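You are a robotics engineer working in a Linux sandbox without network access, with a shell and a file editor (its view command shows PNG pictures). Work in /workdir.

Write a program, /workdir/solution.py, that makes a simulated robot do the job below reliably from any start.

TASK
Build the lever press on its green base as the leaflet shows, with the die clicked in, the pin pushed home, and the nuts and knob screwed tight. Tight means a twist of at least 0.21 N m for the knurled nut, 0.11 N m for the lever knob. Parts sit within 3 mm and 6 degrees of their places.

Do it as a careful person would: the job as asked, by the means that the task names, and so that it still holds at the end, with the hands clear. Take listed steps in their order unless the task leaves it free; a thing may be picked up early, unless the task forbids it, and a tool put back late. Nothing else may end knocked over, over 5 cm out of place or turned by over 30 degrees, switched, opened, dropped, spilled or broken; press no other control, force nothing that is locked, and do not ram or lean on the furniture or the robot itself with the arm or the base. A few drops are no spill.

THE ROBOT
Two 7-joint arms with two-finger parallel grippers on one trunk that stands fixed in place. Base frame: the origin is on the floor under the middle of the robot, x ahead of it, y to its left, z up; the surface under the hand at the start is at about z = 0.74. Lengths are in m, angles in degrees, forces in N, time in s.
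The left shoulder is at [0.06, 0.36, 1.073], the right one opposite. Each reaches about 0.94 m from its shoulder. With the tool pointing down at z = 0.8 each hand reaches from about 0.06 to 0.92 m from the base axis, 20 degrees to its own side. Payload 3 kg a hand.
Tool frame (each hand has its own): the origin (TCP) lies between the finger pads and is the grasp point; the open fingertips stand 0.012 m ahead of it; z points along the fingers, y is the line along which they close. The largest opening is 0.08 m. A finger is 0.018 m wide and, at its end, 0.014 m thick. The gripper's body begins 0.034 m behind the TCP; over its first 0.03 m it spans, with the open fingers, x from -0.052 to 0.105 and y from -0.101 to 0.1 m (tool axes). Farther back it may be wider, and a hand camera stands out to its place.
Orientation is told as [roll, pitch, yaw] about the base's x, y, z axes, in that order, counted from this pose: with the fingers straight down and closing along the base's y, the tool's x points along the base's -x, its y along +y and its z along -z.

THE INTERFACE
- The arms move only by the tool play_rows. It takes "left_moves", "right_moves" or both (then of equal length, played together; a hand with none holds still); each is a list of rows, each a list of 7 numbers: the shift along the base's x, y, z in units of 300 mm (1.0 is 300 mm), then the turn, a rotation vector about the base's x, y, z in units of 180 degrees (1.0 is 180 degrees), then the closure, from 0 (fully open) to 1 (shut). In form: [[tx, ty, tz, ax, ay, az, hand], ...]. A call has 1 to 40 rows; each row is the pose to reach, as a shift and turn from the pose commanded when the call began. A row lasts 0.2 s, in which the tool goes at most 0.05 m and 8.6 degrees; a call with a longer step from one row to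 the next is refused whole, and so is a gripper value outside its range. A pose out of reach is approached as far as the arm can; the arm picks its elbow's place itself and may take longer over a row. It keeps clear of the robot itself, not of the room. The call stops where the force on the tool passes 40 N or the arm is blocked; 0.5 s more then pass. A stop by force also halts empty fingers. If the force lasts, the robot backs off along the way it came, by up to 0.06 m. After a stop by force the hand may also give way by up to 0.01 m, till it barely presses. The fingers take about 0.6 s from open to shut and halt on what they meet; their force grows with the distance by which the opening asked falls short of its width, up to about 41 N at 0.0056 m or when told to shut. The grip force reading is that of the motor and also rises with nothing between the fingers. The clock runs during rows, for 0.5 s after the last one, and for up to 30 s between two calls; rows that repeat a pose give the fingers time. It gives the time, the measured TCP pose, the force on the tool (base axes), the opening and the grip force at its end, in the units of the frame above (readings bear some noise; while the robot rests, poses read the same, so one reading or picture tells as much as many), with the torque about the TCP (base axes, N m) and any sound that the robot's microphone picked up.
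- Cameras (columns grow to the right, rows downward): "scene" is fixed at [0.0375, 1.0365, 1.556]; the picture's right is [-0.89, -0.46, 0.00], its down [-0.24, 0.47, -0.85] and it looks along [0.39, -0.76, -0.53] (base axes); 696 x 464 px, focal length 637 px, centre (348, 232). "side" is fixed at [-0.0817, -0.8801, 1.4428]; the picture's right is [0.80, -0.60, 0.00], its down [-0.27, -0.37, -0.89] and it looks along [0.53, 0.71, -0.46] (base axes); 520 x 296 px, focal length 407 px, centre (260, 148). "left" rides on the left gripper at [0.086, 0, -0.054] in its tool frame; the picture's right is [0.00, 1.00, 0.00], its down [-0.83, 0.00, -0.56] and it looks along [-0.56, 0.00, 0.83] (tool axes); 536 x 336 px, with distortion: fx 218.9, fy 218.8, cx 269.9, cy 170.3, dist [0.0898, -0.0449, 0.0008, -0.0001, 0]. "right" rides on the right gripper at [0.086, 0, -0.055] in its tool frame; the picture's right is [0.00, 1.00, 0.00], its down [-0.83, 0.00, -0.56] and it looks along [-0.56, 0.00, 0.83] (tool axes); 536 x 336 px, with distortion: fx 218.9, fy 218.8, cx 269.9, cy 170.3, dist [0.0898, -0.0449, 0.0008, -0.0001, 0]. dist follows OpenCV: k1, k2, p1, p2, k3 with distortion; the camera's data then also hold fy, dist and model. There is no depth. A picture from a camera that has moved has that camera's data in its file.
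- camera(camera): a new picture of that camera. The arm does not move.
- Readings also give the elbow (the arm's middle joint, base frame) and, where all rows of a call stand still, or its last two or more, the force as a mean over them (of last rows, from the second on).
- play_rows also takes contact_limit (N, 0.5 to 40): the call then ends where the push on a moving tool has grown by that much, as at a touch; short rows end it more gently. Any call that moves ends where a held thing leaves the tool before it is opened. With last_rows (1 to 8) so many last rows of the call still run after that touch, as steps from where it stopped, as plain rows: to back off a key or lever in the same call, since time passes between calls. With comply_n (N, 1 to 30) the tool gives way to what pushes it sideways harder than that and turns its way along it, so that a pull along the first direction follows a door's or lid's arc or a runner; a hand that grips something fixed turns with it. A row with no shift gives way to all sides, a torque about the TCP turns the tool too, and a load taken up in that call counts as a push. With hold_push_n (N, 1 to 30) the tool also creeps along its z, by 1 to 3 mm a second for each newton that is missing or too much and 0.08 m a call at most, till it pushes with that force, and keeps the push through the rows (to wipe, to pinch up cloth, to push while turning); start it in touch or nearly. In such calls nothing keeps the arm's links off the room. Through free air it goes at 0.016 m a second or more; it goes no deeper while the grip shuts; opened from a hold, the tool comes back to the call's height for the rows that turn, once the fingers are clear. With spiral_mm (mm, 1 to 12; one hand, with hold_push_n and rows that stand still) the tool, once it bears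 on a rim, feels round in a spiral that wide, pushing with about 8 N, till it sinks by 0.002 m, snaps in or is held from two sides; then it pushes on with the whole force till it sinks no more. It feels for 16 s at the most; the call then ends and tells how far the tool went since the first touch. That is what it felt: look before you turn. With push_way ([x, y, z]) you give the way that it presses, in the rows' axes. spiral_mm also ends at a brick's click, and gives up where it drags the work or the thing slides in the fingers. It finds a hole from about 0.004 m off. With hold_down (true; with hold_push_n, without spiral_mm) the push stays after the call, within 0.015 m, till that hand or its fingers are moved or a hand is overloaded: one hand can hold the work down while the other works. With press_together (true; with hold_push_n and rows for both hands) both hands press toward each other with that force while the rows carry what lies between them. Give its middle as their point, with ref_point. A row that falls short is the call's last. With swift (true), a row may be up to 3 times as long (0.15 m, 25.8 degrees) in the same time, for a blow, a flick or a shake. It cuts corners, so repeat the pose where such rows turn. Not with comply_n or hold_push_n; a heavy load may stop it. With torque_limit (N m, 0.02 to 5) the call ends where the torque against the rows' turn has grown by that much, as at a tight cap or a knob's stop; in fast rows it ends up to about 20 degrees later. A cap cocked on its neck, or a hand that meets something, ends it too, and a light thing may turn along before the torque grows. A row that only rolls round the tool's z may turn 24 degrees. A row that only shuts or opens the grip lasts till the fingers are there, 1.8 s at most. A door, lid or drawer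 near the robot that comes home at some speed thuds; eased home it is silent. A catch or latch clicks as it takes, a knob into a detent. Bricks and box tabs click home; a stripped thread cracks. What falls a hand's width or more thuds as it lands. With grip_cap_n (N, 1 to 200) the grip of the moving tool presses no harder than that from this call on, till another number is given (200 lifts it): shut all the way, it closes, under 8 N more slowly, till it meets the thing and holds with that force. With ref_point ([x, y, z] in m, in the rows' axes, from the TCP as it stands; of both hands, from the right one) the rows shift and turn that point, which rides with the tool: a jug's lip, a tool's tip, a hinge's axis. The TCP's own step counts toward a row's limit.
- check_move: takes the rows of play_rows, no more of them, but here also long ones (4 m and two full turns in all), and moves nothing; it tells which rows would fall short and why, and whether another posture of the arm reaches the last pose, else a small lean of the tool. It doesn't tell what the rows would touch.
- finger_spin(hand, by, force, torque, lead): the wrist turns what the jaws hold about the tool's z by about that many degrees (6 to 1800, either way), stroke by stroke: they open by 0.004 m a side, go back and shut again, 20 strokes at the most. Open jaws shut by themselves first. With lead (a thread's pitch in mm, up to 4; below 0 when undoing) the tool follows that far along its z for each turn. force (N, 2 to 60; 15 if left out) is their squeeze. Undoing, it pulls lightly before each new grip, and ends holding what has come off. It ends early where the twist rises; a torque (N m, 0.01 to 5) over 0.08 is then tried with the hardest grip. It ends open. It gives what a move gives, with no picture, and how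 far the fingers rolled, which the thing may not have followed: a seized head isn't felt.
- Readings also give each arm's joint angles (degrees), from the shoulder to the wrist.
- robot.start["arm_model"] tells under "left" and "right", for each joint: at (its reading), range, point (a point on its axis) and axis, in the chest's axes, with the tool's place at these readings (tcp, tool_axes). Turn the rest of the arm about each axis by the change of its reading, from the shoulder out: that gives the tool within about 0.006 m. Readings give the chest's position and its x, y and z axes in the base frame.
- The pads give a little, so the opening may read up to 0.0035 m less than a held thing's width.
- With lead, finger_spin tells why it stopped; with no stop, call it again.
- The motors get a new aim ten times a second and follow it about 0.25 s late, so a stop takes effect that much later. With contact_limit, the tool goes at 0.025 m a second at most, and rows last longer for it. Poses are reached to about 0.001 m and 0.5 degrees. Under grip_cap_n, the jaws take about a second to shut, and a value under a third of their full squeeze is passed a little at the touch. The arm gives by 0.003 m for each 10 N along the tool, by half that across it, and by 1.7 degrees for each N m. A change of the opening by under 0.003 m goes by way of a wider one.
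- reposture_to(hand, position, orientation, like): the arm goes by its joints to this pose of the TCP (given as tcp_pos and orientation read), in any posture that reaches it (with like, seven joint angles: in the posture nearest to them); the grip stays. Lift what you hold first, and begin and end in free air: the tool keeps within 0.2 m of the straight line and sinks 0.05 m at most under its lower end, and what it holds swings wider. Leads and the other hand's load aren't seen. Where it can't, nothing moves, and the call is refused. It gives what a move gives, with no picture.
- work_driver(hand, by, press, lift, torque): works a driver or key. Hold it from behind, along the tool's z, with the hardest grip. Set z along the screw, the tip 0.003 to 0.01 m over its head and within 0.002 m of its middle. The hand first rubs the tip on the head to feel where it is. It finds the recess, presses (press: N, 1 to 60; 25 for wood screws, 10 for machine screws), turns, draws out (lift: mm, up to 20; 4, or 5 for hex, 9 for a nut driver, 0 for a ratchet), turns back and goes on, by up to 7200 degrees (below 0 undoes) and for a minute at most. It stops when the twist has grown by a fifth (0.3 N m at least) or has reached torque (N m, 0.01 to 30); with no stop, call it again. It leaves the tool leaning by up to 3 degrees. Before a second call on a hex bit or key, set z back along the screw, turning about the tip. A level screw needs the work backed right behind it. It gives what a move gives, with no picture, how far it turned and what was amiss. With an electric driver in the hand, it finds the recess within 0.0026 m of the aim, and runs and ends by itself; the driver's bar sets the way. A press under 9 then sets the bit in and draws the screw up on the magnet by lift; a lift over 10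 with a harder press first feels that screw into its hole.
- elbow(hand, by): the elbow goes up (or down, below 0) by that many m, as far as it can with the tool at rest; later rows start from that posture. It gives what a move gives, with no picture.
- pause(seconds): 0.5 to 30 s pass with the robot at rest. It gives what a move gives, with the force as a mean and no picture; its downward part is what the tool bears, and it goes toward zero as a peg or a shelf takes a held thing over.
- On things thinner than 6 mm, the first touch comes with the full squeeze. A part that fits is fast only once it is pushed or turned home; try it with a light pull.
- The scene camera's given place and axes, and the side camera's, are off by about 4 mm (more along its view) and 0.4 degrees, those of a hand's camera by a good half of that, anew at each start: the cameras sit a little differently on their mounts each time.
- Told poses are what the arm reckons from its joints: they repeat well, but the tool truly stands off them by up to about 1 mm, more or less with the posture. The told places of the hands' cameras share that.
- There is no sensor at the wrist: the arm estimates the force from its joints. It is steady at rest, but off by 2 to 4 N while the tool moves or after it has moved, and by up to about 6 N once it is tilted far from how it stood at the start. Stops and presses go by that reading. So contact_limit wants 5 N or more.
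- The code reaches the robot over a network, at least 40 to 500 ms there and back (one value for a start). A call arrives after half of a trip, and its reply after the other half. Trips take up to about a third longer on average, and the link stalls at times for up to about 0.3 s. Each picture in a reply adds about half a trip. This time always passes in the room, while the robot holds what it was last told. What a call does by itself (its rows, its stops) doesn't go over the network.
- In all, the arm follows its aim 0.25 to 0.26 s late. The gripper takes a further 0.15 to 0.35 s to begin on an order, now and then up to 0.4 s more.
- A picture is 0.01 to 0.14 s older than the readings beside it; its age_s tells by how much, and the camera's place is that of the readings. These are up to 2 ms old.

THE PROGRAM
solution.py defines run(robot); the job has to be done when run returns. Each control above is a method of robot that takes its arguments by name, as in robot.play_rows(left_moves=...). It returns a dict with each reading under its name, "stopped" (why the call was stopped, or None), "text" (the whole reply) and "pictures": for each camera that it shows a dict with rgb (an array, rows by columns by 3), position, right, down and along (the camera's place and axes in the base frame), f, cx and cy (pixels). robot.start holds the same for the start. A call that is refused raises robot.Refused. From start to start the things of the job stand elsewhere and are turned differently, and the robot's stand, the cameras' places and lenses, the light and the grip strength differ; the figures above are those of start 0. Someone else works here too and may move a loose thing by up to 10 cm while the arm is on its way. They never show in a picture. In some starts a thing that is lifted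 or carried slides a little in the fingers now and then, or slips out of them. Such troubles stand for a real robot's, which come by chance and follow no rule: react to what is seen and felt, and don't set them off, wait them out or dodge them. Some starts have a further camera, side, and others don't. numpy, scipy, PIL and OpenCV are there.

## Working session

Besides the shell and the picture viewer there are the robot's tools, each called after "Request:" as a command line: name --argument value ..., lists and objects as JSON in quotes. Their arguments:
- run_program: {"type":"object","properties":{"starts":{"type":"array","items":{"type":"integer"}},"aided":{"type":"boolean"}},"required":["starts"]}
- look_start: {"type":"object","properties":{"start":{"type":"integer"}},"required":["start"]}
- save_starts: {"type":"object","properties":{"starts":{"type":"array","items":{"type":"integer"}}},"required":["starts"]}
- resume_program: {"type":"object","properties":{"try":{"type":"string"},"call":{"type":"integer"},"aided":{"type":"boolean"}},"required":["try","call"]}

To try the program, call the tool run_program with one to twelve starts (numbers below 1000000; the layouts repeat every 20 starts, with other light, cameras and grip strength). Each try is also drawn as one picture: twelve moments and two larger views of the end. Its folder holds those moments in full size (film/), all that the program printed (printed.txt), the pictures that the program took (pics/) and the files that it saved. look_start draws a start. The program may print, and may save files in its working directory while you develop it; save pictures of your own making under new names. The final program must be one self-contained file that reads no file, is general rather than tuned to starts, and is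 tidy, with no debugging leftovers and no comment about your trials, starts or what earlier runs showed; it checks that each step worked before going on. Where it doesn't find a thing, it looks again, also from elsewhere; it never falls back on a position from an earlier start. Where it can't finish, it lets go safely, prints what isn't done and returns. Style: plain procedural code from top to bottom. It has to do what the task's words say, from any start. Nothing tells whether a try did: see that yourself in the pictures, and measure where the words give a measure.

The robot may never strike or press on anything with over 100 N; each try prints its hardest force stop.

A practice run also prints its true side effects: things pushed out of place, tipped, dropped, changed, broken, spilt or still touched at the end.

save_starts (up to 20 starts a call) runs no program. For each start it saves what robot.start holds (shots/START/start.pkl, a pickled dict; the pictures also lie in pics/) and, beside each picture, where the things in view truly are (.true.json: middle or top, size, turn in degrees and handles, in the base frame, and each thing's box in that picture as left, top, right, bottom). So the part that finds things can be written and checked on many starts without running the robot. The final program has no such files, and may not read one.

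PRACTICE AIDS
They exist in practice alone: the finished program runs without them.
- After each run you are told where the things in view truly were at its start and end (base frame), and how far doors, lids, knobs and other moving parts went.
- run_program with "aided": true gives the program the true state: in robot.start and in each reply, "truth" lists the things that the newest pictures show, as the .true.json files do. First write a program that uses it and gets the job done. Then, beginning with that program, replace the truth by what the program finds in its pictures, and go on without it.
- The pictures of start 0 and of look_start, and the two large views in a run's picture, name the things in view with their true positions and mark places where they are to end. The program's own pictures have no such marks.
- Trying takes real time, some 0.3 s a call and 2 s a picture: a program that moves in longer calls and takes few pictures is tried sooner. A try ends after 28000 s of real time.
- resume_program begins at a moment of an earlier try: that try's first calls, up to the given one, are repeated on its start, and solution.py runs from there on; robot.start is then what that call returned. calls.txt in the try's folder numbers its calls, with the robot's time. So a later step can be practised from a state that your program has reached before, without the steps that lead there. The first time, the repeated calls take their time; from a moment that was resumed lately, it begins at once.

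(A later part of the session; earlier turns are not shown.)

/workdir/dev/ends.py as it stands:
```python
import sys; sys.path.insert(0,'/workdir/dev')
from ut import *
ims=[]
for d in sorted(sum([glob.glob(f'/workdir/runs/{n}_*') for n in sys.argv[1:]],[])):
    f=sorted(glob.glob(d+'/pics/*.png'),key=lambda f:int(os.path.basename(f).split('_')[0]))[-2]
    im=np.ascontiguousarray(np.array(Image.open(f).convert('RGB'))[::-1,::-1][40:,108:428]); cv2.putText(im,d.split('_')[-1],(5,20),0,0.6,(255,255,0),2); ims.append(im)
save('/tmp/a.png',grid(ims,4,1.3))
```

Request:
run_program --starts '[152,153,154,155,156,157,158,159]'

```text
start 152: the program ran to its end; ended at 1631 s after 1279 calls; force stops 0; side effects: none; picture: runs/047_start152/film.png
truly, at the start (base frame, m): spring seat middle [0.586, -0.092, 0.744], turned 29.0 degrees; return spring middle [0.814, 0.136, 0.757], turned 168.0 degrees; rubber buffer middle [0.485, 0.42, 0.746], turned 19.0 degrees; thick washer middle [0.519, -0.047, 0.76], turned -85.0 degrees; spring seat middle [0.644, 0.279, 0.744], turned 81.0 degrees; return spring middle [0.669, 0.319, 0.757], turned 16.0 degrees; rubber buffer middle [0.689, 0.252, 0.746], turned -60.0 degrees; thick washer middle [0.524, -0.096, 0.76], turned -85.0 degrees; slide bar middle [0.857, 0.383, 0.747], turned 12.0 degrees; punch middle [0.57, 0.22, 0.78], turned -93.0 degrees; press bridge middle [0.786, -0.045, 0.765], turned 46.0 degrees; press lever middle [0.63, -0.189, 0.75], turned 109.0 degrees; pivot pin middle [0.588, 0.013, 0.747], turned -92.0 degrees; nest die middle [0.486, 0.319, 0.75], turned 148.0 degrees; knurled nut middle [0.573, 0.141, 0.748], turned -50.0 degrees; knurled nut middle [0.476, 0.104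, 0.748], turned 100.0 degrees
truly, at the end (base frame, m): spring seat middle [0.695, 0.138, 0.758], turned 2.0 degrees; return spring middle [0.695, 0.042, 0.779], turned 150.0 degrees; rubber buffer middle [0.695, 0.042, 0.816], turned -12.0 degrees; thick washer middle [0.694, 0.138, 0.839], turned -73.0 degrees; spring seat middle [0.695, 0.042, 0.758], turned 18.0 degrees; return spring middle [0.695, 0.138, 0.779], turned 10.0 degrees; rubber buffer middle [0.695, 0.137, 0.816], turned -79.0 degrees; thick washer middle [0.694, 0.042, 0.839], turned -87.0 degrees; slide bar middle [0.695, 0.09, 0.803], turned -90.0 degrees; punch middle [0.695, 0.09, 0.82], turned -104.0 degrees; press bridge middle [0.709, 0.09, 0.848], turned -90.0 degrees; press lever middle [0.683, 0.09, 0.864], turned -91.0 degrees; pivot pin middle [0.728, 0.082, 0.861], turned 166.0 degrees; nest die middle [0.695, 0.09, 0.758], turned 125.0 degrees; knurled nut middle [0.695, 0.138, 0.85], turned -126.0 degrees; knurled nut middle [0.695, 0.042, 0.85], turned 18.0 degrees
The nut is tight, at about 0.39 N m.
The nut is tight, at about 0.37 N m.
The knob is tight, at about 0.24 N m.
The press is built.

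start 153: the program ran to its end; ended at 1697 s after 1189 calls; force stops 0; side effects: none; picture: runs/047_start153/film.png
truly, at the start (base frame, m): spring seat middle [0.754, 0.178, 0.744], turned 102.0 degrees; return spring middle [0.748, 0.42, 0.757], turned -173.0 degrees; rubber buffer middle [0.507, 0.221, 0.746], turned -147.0 degrees; thick washer middle [0.563, -0.049, 0.76], turned -114.0 degrees; spring seat middle [0.697, 0.133, 0.744], turned -85.0 degrees; return spring middle [0.461, 0.353, 0.757], turned 138.0 degrees; rubber buffer middle [0.697, 0.247, 0.746], turned -126.0 degrees; thick washer middle [0.543, -0.095, 0.76], turned -114.0 degrees; slide bar middle [0.515, 0.428, 0.747], turned 17.0 degrees; punch middle [0.39, 0.109, 0.78], turned -69.0 degrees; press bridge middle [0.714, 0.008, 0.765], turned -176.0 degrees; press lever middle [0.686, -0.179, 0.75], turned -50.0 degrees; pivot pin middle [0.473, 0.147, 0.747], turned -89.0 degrees; nest die middle [0.38, 0.431, 0.75], turned 113.0 degrees; knurled nut middle [0.417, 0.256, 0.748], turned -82.0 degrees; knurled nut middle [0.387, 0.053, 0.748], turned 0.0 degrees
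truly, at the end (base frame, m): spring seat middle [0.595, 0.092, 0.758], turned 61.0 degrees; return spring middle [0.595, 0.188, 0.779], turned 145.0 degrees; rubber buffer middle [0.595, 0.092, 0.816], turned -148.0 degrees; thick washer middle [0.594, 0.188, 0.839], turned -95.0 degrees; spring seat middle [0.595, 0.188, 0.758], turned -126.0 degrees; return spring middle [0.594, 0.092, 0.779], turned 144.0 degrees; rubber buffer middle [0.595, 0.188, 0.816], turned -144.0 degrees; thick washer middle [0.594, 0.092, 0.839], turned -103.0 degrees; slide bar middle [0.595, 0.14, 0.803], turned -90.0 degrees; punch middle [0.595, 0.141, 0.82], turned -69.0 degrees; press bridge middle [0.609, 0.14, 0.848], turned -90.0 degrees; press lever middle [0.583, 0.141, 0.864], turned -91.0 degrees; pivot pin middle [0.628, 0.132, 0.861], turned 166.0 degrees; nest die middle [0.595, 0.14, 0.758], turned 77.0 degrees; knurled nut middle [0.595, 0.092, 0.85], turned -121.0 degrees; knurled nut middle [0.595, 0.188, 0.85], turned -51.0 degrees
The nut is tight, at about 0.37 N m.
The nut is tight, at about 0.38 N m.
The knob is tight, at about 0.27 N m.
The press is built.

start 154: the program ran to its end; ended at 1547 s after 1145 calls; force stops 0; side effects: none; picture: runs/047_start154/film.png
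truly, at the start (base frame, m): spring seat middle [0.298, 0.03, 0.744], turned 76.0 degrees; return spring middle [0.638, 0.12, 0.757], turned 89.0 degrees; rubber buffer middle [0.387, -0.075, 0.746], turned -114.0 degrees; thick washer middle [0.358, -0.179, 0.76], turned -93.0 degrees; spring seat middle [0.549, 0.35, 0.744], turned 140.0 degrees; return spring middle [0.632, 0.194, 0.757], turned 103.0 degrees; rubber buffer middle [0.489, 0.134, 0.746], turned -93.0 degrees; thick washer middle [0.355, -0.229, 0.76], turned -93.0 degrees; slide bar middle [0.345, 0.211, 0.747], turned -10.0 degrees; punch middle [0.378, 0.049, 0.78], turned -107.0 degrees; press bridge middle [0.462, -0.193, 0.765], turned -5.0 degrees; press lever middle [0.517, -0.293, 0.75], turned 110.0 degrees; pivot pin middle [0.311, -0.062, 0.747], turned -104.0 degrees; nest die middle [0.383, 0.331, 0.75], turned 135.0 degrees; knurled nut middle [0.58, -0.041, 0.748], turned 132.0 degrees; knurled nut middle [0.289, -0.156, 0.748], turned 60.0 degrees
truly, at the end (base frame, m): spring seat middle [0.495, -0.058, 0.758], turned 69.0 degrees; return spring middle [0.495, -0.058, 0.779], turned 23.0 degrees; rubber buffer middle [0.495, -0.058, 0.816], turned -131.0 degrees; thick washer middle [0.494, 0.038, 0.839], turned -74.0 degrees; spring seat middle [0.495, 0.038, 0.758], turned 128.0 degrees; return spring middle [0.496, 0.038, 0.779], turned 61.0 degrees; rubber buffer middle [0.495, 0.038, 0.816], turned -85.0 degrees; thick washer middle [0.494, -0.058, 0.839], turned -105.0 degrees; slide bar middle [0.495, -0.01, 0.803], turned 90.0 degrees; punch middle [0.495, -0.01, 0.82], turned -106.0 degrees; press bridge middle [0.509, -0.01, 0.848], turned -90.0 degrees; press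 lever middle [0.483, -0.01, 0.864], turned -90.0 degrees; pivot pin middle [0.528, -0.018, 0.861], turned 167.0 degrees; nest die middle [0.495, -0.01, 0.758], turned 117.0 degrees; knurled nut middle [0.495, 0.038, 0.85], turned 145.0 degrees; knurled nut middle [0.495, -0.058, 0.85], turned -23.0 degrees
The nut is tight, at about 0.45 N m.
The nut is tight, at about 0.43 N m.
The knob is tight, at about 0.27 N m.
The press is built.

start 155: the program ran to its end; ended at 1839 s after 1180 calls; force stops 0; side effects: none; picture: runs/047_start155/film.png
truly, at the start (base frame, m): spring seat middle [0.755, 0.129, 0.744], turned 33.0 degrees; return spring middle [0.527, -0.158, 0.757], turned 48.0 degrees; rubber buffer middle [0.672, 0.171, 0.746], turned 33.0 degrees; thick washer middle [0.575, -0.207, 0.76], turned -82.0 degrees; spring seat middle [0.506, -0.203, 0.744], turned -4.0 degrees; return spring middle [0.593, 0.233, 0.757], turned -9.0 degrees; rubber buffer middle [0.776, 0.269, 0.746], turned 10.0 degrees; thick washer middle [0.581, -0.256, 0.76], turned -82.0 degrees; slide bar middle [0.503, 0.196, 0.747], turned 86.0 degrees; punch middle [0.567, 0.09, 0.78], turned -119.0 degrees; press bridge middle [0.697, -0.205, 0.765], turned 131.0 degrees; press lever middle [0.702, -0.334, 0.75], turned 71.0 degrees; pivot pin middle [0.468, -0.058, 0.747], turned -51.0 degrees; nest die middle [0.564, 0.31, 0.75], turned -118.0 degrees; knurled nut middle [0.468, -0.294, 0.748], turned 128.0 degrees; knurled nut middle [0.546, -0.081, 0.748], turned -65.0 degrees
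truly, at the end (base frame, m): spring seat middle [0.645, -0.058, 0.758], turned 17.0 degrees; return spring middle [0.645, -0.058, 0.779], turned 46.0 degrees; rubber buffer middle [0.646, -0.058, 0.816], turned 14.0 degrees; spring seat middle [0.645, 0.038, 0.758], turned -4.0 degrees; return spring middle [0.644, 0.038, 0.779], turned -24.0 degrees; rubber buffer middle [0.645, 0.038, 0.816], turned -20.0 degrees; thick washer middle [0.644, -0.058, 0.839], turned -84.0 degrees; slide bar middle [0.645, -0.01, 0.803], turned 90.0 degrees; punch middle [0.645, -0.01, 0.82], turned -125.0 degrees; press bridge middle [0.659, -0.01, 0.848], turned -90.0 degrees; press lever middle [0.633, -0.009, 0.864], turned -91.0 degrees; pivot pin middle [0.679, -0.018, 0.861], turned 167.0 degrees; nest die middle [0.645, -0.01, 0.758], turned -142.0 degrees; knurled nut middle [0.645, -0.058, 0.85], turned 83.0 degrees; knurled nut middle [0.645, 0.038, 0.85], turned -95.0 degrees; lever knob middle [0.562, -0.009, 0.884], turned -94.0 degrees
Trying again: the bridge slipped out of the fingers
The nut is tight, at about 0.38 N m.
The nut is tight, at about 0.37 N m.
Trying again: the lever slipped out of the fingers
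The knob is tight, at about 0.27 N m.
The press is built.

start 156: the program ran to its end; ended at 1820 s after 1330 calls; force stops 0; side effects: none; picture: runs/047_start156/film.png
truly, at the start (base frame, m): spring seat middle [0.688, 0.267, 0.744], turned 123.0 degrees; return spring middle [0.724, 0.418, 0.757], turned 95.0 degrees; rubber buffer middle [0.378, 0.102, 0.746], turned 166.0 degrees; thick washer middle [0.476, -0.065, 0.76], turned -105.0 degrees; spring seat middle [0.488, 0.127, 0.744], turned 32.0 degrees; return spring middle [0.634, 0.317, 0.757], turned 135.0 degrees; rubber buffer middle [0.482, 0.23, 0.746], turned 88.0 degrees; thick washer middle [0.462, -0.113, 0.76], turned -105.0 degrees; slide bar middle [0.504, 0.422, 0.747], turned 15.0 degrees; punch middle [0.524, 0.324, 0.78], turned -116.0 degrees; press bridge middle [0.659, -0.102, 0.765], turned 154.0 degrees; press lever middle [0.593, -0.194, 0.75], turned 93.0 degrees; pivot pin middle [0.464, 0.062, 0.747], turned -56.0 degrees; nest die middle [0.444, 0.274, 0.75], turned -103.0 degrees; knurled nut middle [0.718, 0.019, 0.748], turned -135.0 degrees; knurled nut middle [0.362, -0.205, 0.748], turned 130.0 degrees
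truly, at the end (base frame, m): spring seat middle [0.595, 0.188, 0.758], turned 105.0 degrees; return spring middle [0.594, 0.188, 0.779], turned 65.0 degrees; rubber buffer middle [0.595, 0.093, 0.816], turned 164.0 degrees; spring seat middle [0.595, 0.092, 0.758], turned 21.0 degrees; return spring middle [0.595, 0.091, 0.779], turned 112.0 degrees; rubber buffer middle [0.595, 0.188, 0.816], turned 106.0 degrees; thick washer middle [0.594, 0.092, 0.839], turned -93.0 degrees; slide bar middle [0.595, 0.14, 0.803], turned -90.0 degrees; punch middle [0.595, 0.14, 0.82], turned -134.0 degrees; press bridge middle [0.609, 0.14, 0.848], turned -90.0 degrees; press lever middle [0.583, 0.14, 0.864], turned -90.0 degrees; pivot pin middle [0.629, 0.132, 0.861], turned 167.0 degrees; nest die middle [0.595, 0.14, 0.758], turned -127.0 degrees; knurled nut middle [0.595, 0.188, 0.85], turned 123.0 degrees; knurled nut middle [0.595, 0.092, 0.85], turned 65.0 degrees; lever knob middle [0.512, 0.14, 0.884], turned 41.0 degrees
The nut is tight, at about 0.34 N m.
The nut is tight, at about 0.37 N m.
The knob is tight, at about 0.36 N m.
The press is built.

start 157: the program ran to its end; ended at 2145 s after 1284 calls; force stops 0; side effects: none; picture: runs/047_start157/film.png
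truly, at the start (base frame, m): spring seat middle [0.435, 0.123, 0.744], turned 0.0 degrees; return spring middle [0.248, -0.043, 0.757], turned 41.0 degrees; rubber buffer middle [0.349, 0.381, 0.746], turned -85.0 degrees; thick washer middle [0.334, -0.13, 0.76], turned -112.0 degrees; spring seat middle [0.616, 0.317, 0.744], turned -105.0 degrees; return spring middle [0.306, 0.269, 0.757], turned 114.0 degrees; rubber buffer middle [0.557, 0.198, 0.746], turned 164.0 degrees; thick washer middle [0.315, -0.177, 0.76], turned -112.0 degrees; slide bar middle [0.423, 0.271, 0.747], turned 46.0 degrees; punch middle [0.329, 0.112, 0.78], turned -64.0 degrees; press bridge middle [0.556, -0.1, 0.765], turned -168.0 degrees; press lever middle [0.515, -0.226, 0.75], turned -102.0 degrees; pivot pin middle [0.328, 0.007, 0.747], turned -95.0 degrees; nest die middle [0.514, 0.276, 0.75], turned 8.0 degrees; knurled nut middle [0.32, -0.319, 0.748], turned 44.0 degrees; knurled nut middle [0.583, 0.048, 0.748], turned 52.0 degrees
truly, at the end (base frame, m): spring seat middle [0.495, -0.008, 0.758], turned -18.0 degrees; return spring middle [0.496, 0.088, 0.779], turned 46.0 degrees; rubber buffer middle [0.495, -0.008, 0.816], turned -84.0 degrees; thick washer middle [0.494, 0.088, 0.839], turned -88.0 degrees; spring seat middle [0.495, 0.088, 0.758], turned -115.0 degrees; return spring middle [0.495, -0.008, 0.779], turned 106.0 degrees; rubber buffer middle [0.495, 0.088, 0.816], turned 169.0 degrees; thick washer middle [0.494, -0.008, 0.839], turned -118.0 degrees; slide bar middle [0.495, 0.04, 0.803], turned 90.0 degrees; punch middle [0.495, 0.04, 0.82], turned -76.0 degrees; press bridge middle [0.509, 0.04, 0.848], turned -90.0 degrees; press lever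 middle [0.484, 0.04, 0.864], turned -90.0 degrees; pivot pin middle [0.528, 0.032, 0.861], turned 166.0 degrees; nest die middle [0.495, 0.04, 0.758], turned -16.0 degrees; knurled nut middle [0.495, -0.008, 0.85], turned -30.0 degrees; knurled nut middle [0.495, 0.088, 0.85], turned 171.0 degrees
Trying again: the bar slipped out of the fingers
Trying again: the bar is not where it was seen
The nut is tight, at about 0.44 N m.
The nut is tight, at about 0.47 N m.
The knob is tight, at about 0.42 N m.
The press is built.

start 158: the program ran to its end; ended at 1840 s after 1140 calls; force stops 0; side effects: none; picture: runs/047_start158/film.png
truly, at the start (base frame, m): spring seat middle [0.562, 0.038, 0.744], turned -38.0 degrees; return spring middle [0.456, 0.063, 0.757], turned -55.0 degrees; rubber buffer middle [0.518, 0.38, 0.746], turned 42.0 degrees; thick washer middle [0.519, -0.057, 0.76], turned -89.0 degrees; spring seat middle [0.457, 0.156, 0.744], turned 162.0 degrees; return spring middle [0.433, 0.257, 0.757], turned -52.0 degrees; rubber buffer middle [0.451, 0.423, 0.746], turned 142.0 degrees; thick washer middle [0.52, -0.107, 0.76], turned -89.0 degrees; slide bar middle [0.68, 0.254, 0.747], turned -28.0 degrees; punch middle [0.534, 0.124, 0.78], turned -117.0 degrees; press bridge middle [0.633, -0.089, 0.765], turned -179.0 degrees; press lever middle [0.741, -0.234, 0.75], turned 134.0 degrees; pivot pin middle [0.487, 0.007, 0.747], turned -59.0 degrees; nest die middle [0.548, 0.244, 0.75], turned -139.0 degrees; knurled nut middle [0.785, 0.007, 0.748], turned 97.0 degrees; knurled nut middle [0.528, -0.22, 0.748], turned 2.0 degrees
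truly, at the end (base frame, m): spring seat middle [0.645, 0.138, 0.758], turned -51.0 degrees; return spring middle [0.645, 0.138, 0.779], turned -30.0 degrees; rubber buffer middle [0.645, 0.138, 0.816], turned 42.0 degrees; thick washer middle [0.644, 0.138, 0.839], turned -80.0 degrees; spring seat middle [0.645, 0.042, 0.758], turned 153.0 degrees; return spring middle [0.644, 0.042, 0.779], turned -57.0 degrees; rubber buffer middle [0.645, 0.042, 0.816], turned 119.0 degrees; thick washer middle [0.644, 0.042, 0.839], turned -88.0 degrees; slide bar middle [0.646, 0.09, 0.803], turned -90.0 degrees; punch middle [0.645, 0.09, 0.82], turned -123.0 degrees; press bridge middle [0.659, 0.09, 0.848], turned -90.0 degrees; press lever middle [0.633, 0.09, 0.864], turned -90.0 degrees; pivot pin middle [0.678, 0.082, 0.861], turned 166.0 degrees; nest die middle [0.645, 0.09, 0.758], turned -158.0 degrees; knurled nut middle [0.645, 0.042, 0.85], turned 119.0 degrees; knurled nut middle [0.645, 0.138, 0.85], turned -60.0 degrees
Trying again: the seat is not where it was seen
Trying again: the bridge sits askew in the fingers
The nut is tight, at about 0.38 N m.
The nut is tight, at about 0.38 N m.
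The knob is tight, at about 0.43 N m.
The press is built.

start 159: the program ran to its end; ended at 1757 s after 1387 calls; force stops 0; side effects: none; picture: runs/047_start159/film.png
truly, at the start (base frame, m): spring seat middle [0.762, 0.299, 0.744], turned -103.0 degrees; return spring middle [0.716, 0.234, 0.757], turned -32.0 degrees; rubber buffer middle [0.634, -0.034, 0.746], turned 149.0 degrees; thick washer middle [0.534, -0.043, 0.76], turned -88.0 degrees; spring seat middle [0.761, 0.382, 0.744], turned -139.0 degrees; return spring middle [0.471, 0.313, 0.757], turned 112.0 degrees; rubber buffer middle [0.798, 0.166, 0.746], turned 108.0 degrees; thick washer middle [0.536, -0.093, 0.76], turned -88.0 degrees; slide bar middle [0.66, 0.312, 0.747], turned 97.0 degrees; punch middle [0.499, 0.079, 0.78], turned -66.0 degrees; press bridge middle [0.731, -0.097, 0.765], turned 180.0 degrees; press lever middle [0.804, -0.197, 0.75], turned 71.0 degrees; pivot pin middle [0.549, 0.181, 0.747], turned -99.0 degrees; nest die middle [0.842, 0.331, 0.75], turned 159.0 degrees; knurled nut middle [0.787, 0.033, 0.748], turned -45.0 degrees; knurled nut middle [0.594, -0.185, 0.748], turned 15.0 degrees
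truly, at the end (base frame, m): spring seat middle [0.695, 0.042, 0.758], turned -134.0 degrees; return spring middle [0.695, 0.138, 0.779], turned -33.0 degrees; rubber buffer middle [0.695, 0.138, 0.816], turned 172.0 degrees; thick washer middle [0.694, 0.138, 0.839], turned -84.0 degrees; spring seat middle [0.695, 0.138, 0.758], turned -157.0 degrees; return spring middle [0.695, 0.043, 0.779], turned 81.0 degrees; rubber buffer middle [0.695, 0.042, 0.816], turned 66.0 degrees; thick washer middle [0.694, 0.042, 0.839], turned -85.0 degrees; slide bar middle [0.695, 0.09, 0.803], turned 90.0 degrees; punch middle [0.695, 0.09, 0.82], turned -65.0 degrees; press bridge middle [0.709, 0.09, 0.848], turned -90.0 degrees; press lever middle [0.683, 0.09, 0.864], turned -90.0 degrees; pivot pin middle [0.728, 0.082, 0.861], turned 167.0 degrees; nest die middle [0.695, 0.09, 0.758], turned 105.0 degrees; knurled nut middle [0.695, 0.138, 0.85], turned -171.0 degrees; knurled nut middle [0.695, 0.042, 0.85], turned -11.0 degrees
Trying again: the nut is not where it was seen
The nut is tight, at about 0.32 N m.
The nut is tight, at about 0.32 N m.
The knob is tight, at about 0.35 N m.
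The press is built.
```

```bash
cd /workdir; sed -i 's/\[40:,108:428\]/[140:290,170:370]/; s/grid(ims,4,1.3)/grid(ims,4,2.4)/; s/(5,20),0,0.6,(255,255,0),2/(2,10),0,0.35,(255,255,0),1/' dev/ends.py; python dev/ends.py 047; md5sum solution.py runs/046_start140/solution.py runs/047_start159/solution.py; head -32 solution.py; grep -n -E "open\(|pickle|truth|TODO|debug|start [0-9]|trial" solution.py; grep -n "print(" solution.py; grep -c "slipped" runs/04[67]*/printed.txt | grep -v ':0'; grep -h "Trying" runs/04[67]*/printed.txt | sort | uniq -c; grep -h "tight" runs/04[67]*/printed.txt | awk '{print $2,$7}' | sort | uniq | tr '\n' ';'
```

```text
af2ee8ab2a824332b8e439a2452e50f0  solution.py
af2ee8ab2a824332b8e439a2452e50f0  runs/046_start140/solution.py
af2ee8ab2a824332b8e439a2452e50f0  runs/047_start159/solution.py
"""Builds the lever press.

The hand cameras are calibrated on the green base, and the parts are found by fitting their shapes to the
pictures. Then each step of the leaflet is planned, done and checked by eye; a part that has slipped or has
been moved is looked for and taken again. Lengths are in mm and angles in degrees; a pose is a 4 x 4 matrix.
"""
import collections
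import contextlib
import itertools

import cv2
import numpy as np
from scipy.optimize import least_squares
from scipy.spatial import ConvexHull, KDTree
from scipy.spatial.transform import Rotation

HANDS = ("left", "right")
SIDE = {"left": 1, "right": -1}
OTHER = {"left": "right", "right": "left"}
UP = np.array([0.0, 0.0, 1.0])


# ---------------------------------------------------------------- poses

def frame(x=0.0, y=0.0, z=0.0, yaw=0.0, pitch=0.0, roll=0.0):
    pose = np.eye(4)
    pose[:3, :3] = Rotation.from_euler("xyz", [roll, pitch, yaw], degrees=True).as_matrix()
    pose[:3, 3] = x, y, z
    return pose


FINGERS_DOWN = frame(pitch=180)
1784:            print(f"The {kind} is tight, at about {np.median(peaks[-5:]):.2f} N m.")
1877:            print("Trying again:", trouble)
1916:        print(f"Stopped: {trouble}. Not fitted:", ", ".join(step.kind for step in to_do) or "nothing")
1918:        print("The press is built.")
runs/046_start144/printed.txt:1
runs/046_start145/printed.txt:1
runs/047_start155/printed.txt:2
runs/047_start157/printed.txt:1
      1 Trying again: the bar is not where it was seen
      2 Trying again: the bar slipped out of the fingers
      1 Trying again: the bridge sits askew in the fingers
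      1 Trying again: the bridge slipped out of the fingers
      1 Trying again: the die is not where it was seen
      1 Trying again: the die slipped out of the fingers
      1 Trying again: the lever slipped out of the fingers
      1 Trying again: the nut is not where it was seen
      1 Trying again: the seat is not where it was seen
      1 Trying again: the spring is not where it was seen
knob 0.24;knob 0.27;knob 0.33;knob 0.34;knob 0.35;knob 0.36;knob 0.42;knob 0.43;knob 0.47;nut 0.30;nut 0.32;nut 0.34;nut 0.36;nut 0.37;nut 0.38;nut 0.39;nut 0.40;nut 0.41;nut 0.43;nut 0.44;nut 0.45;nut 0.47;nut 0.49;nut 0.53;nut 0.54;
```

View /tmp/a.png

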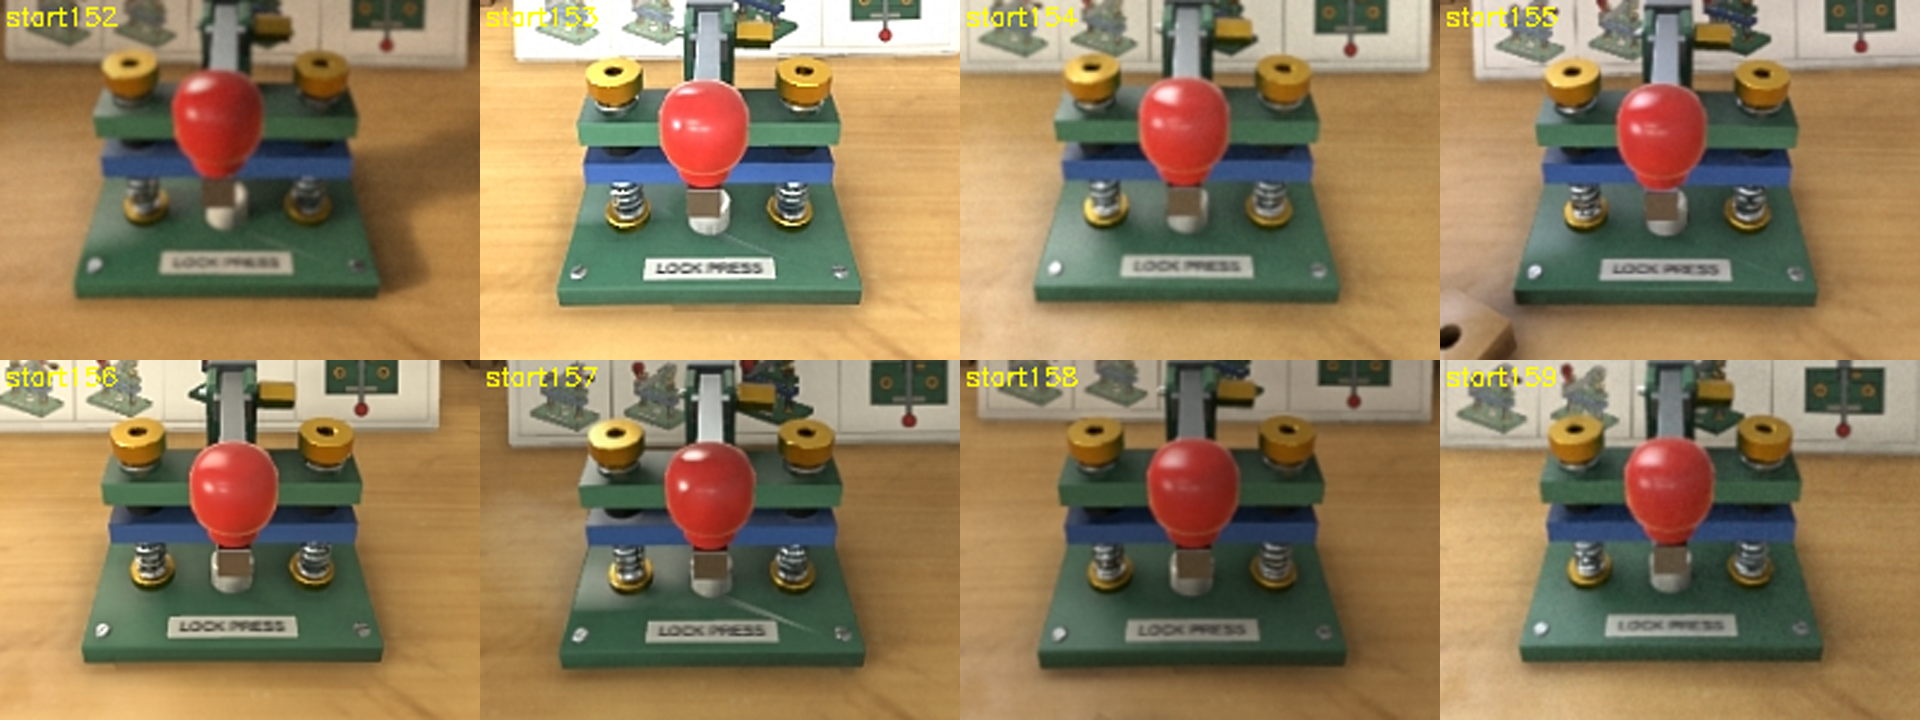

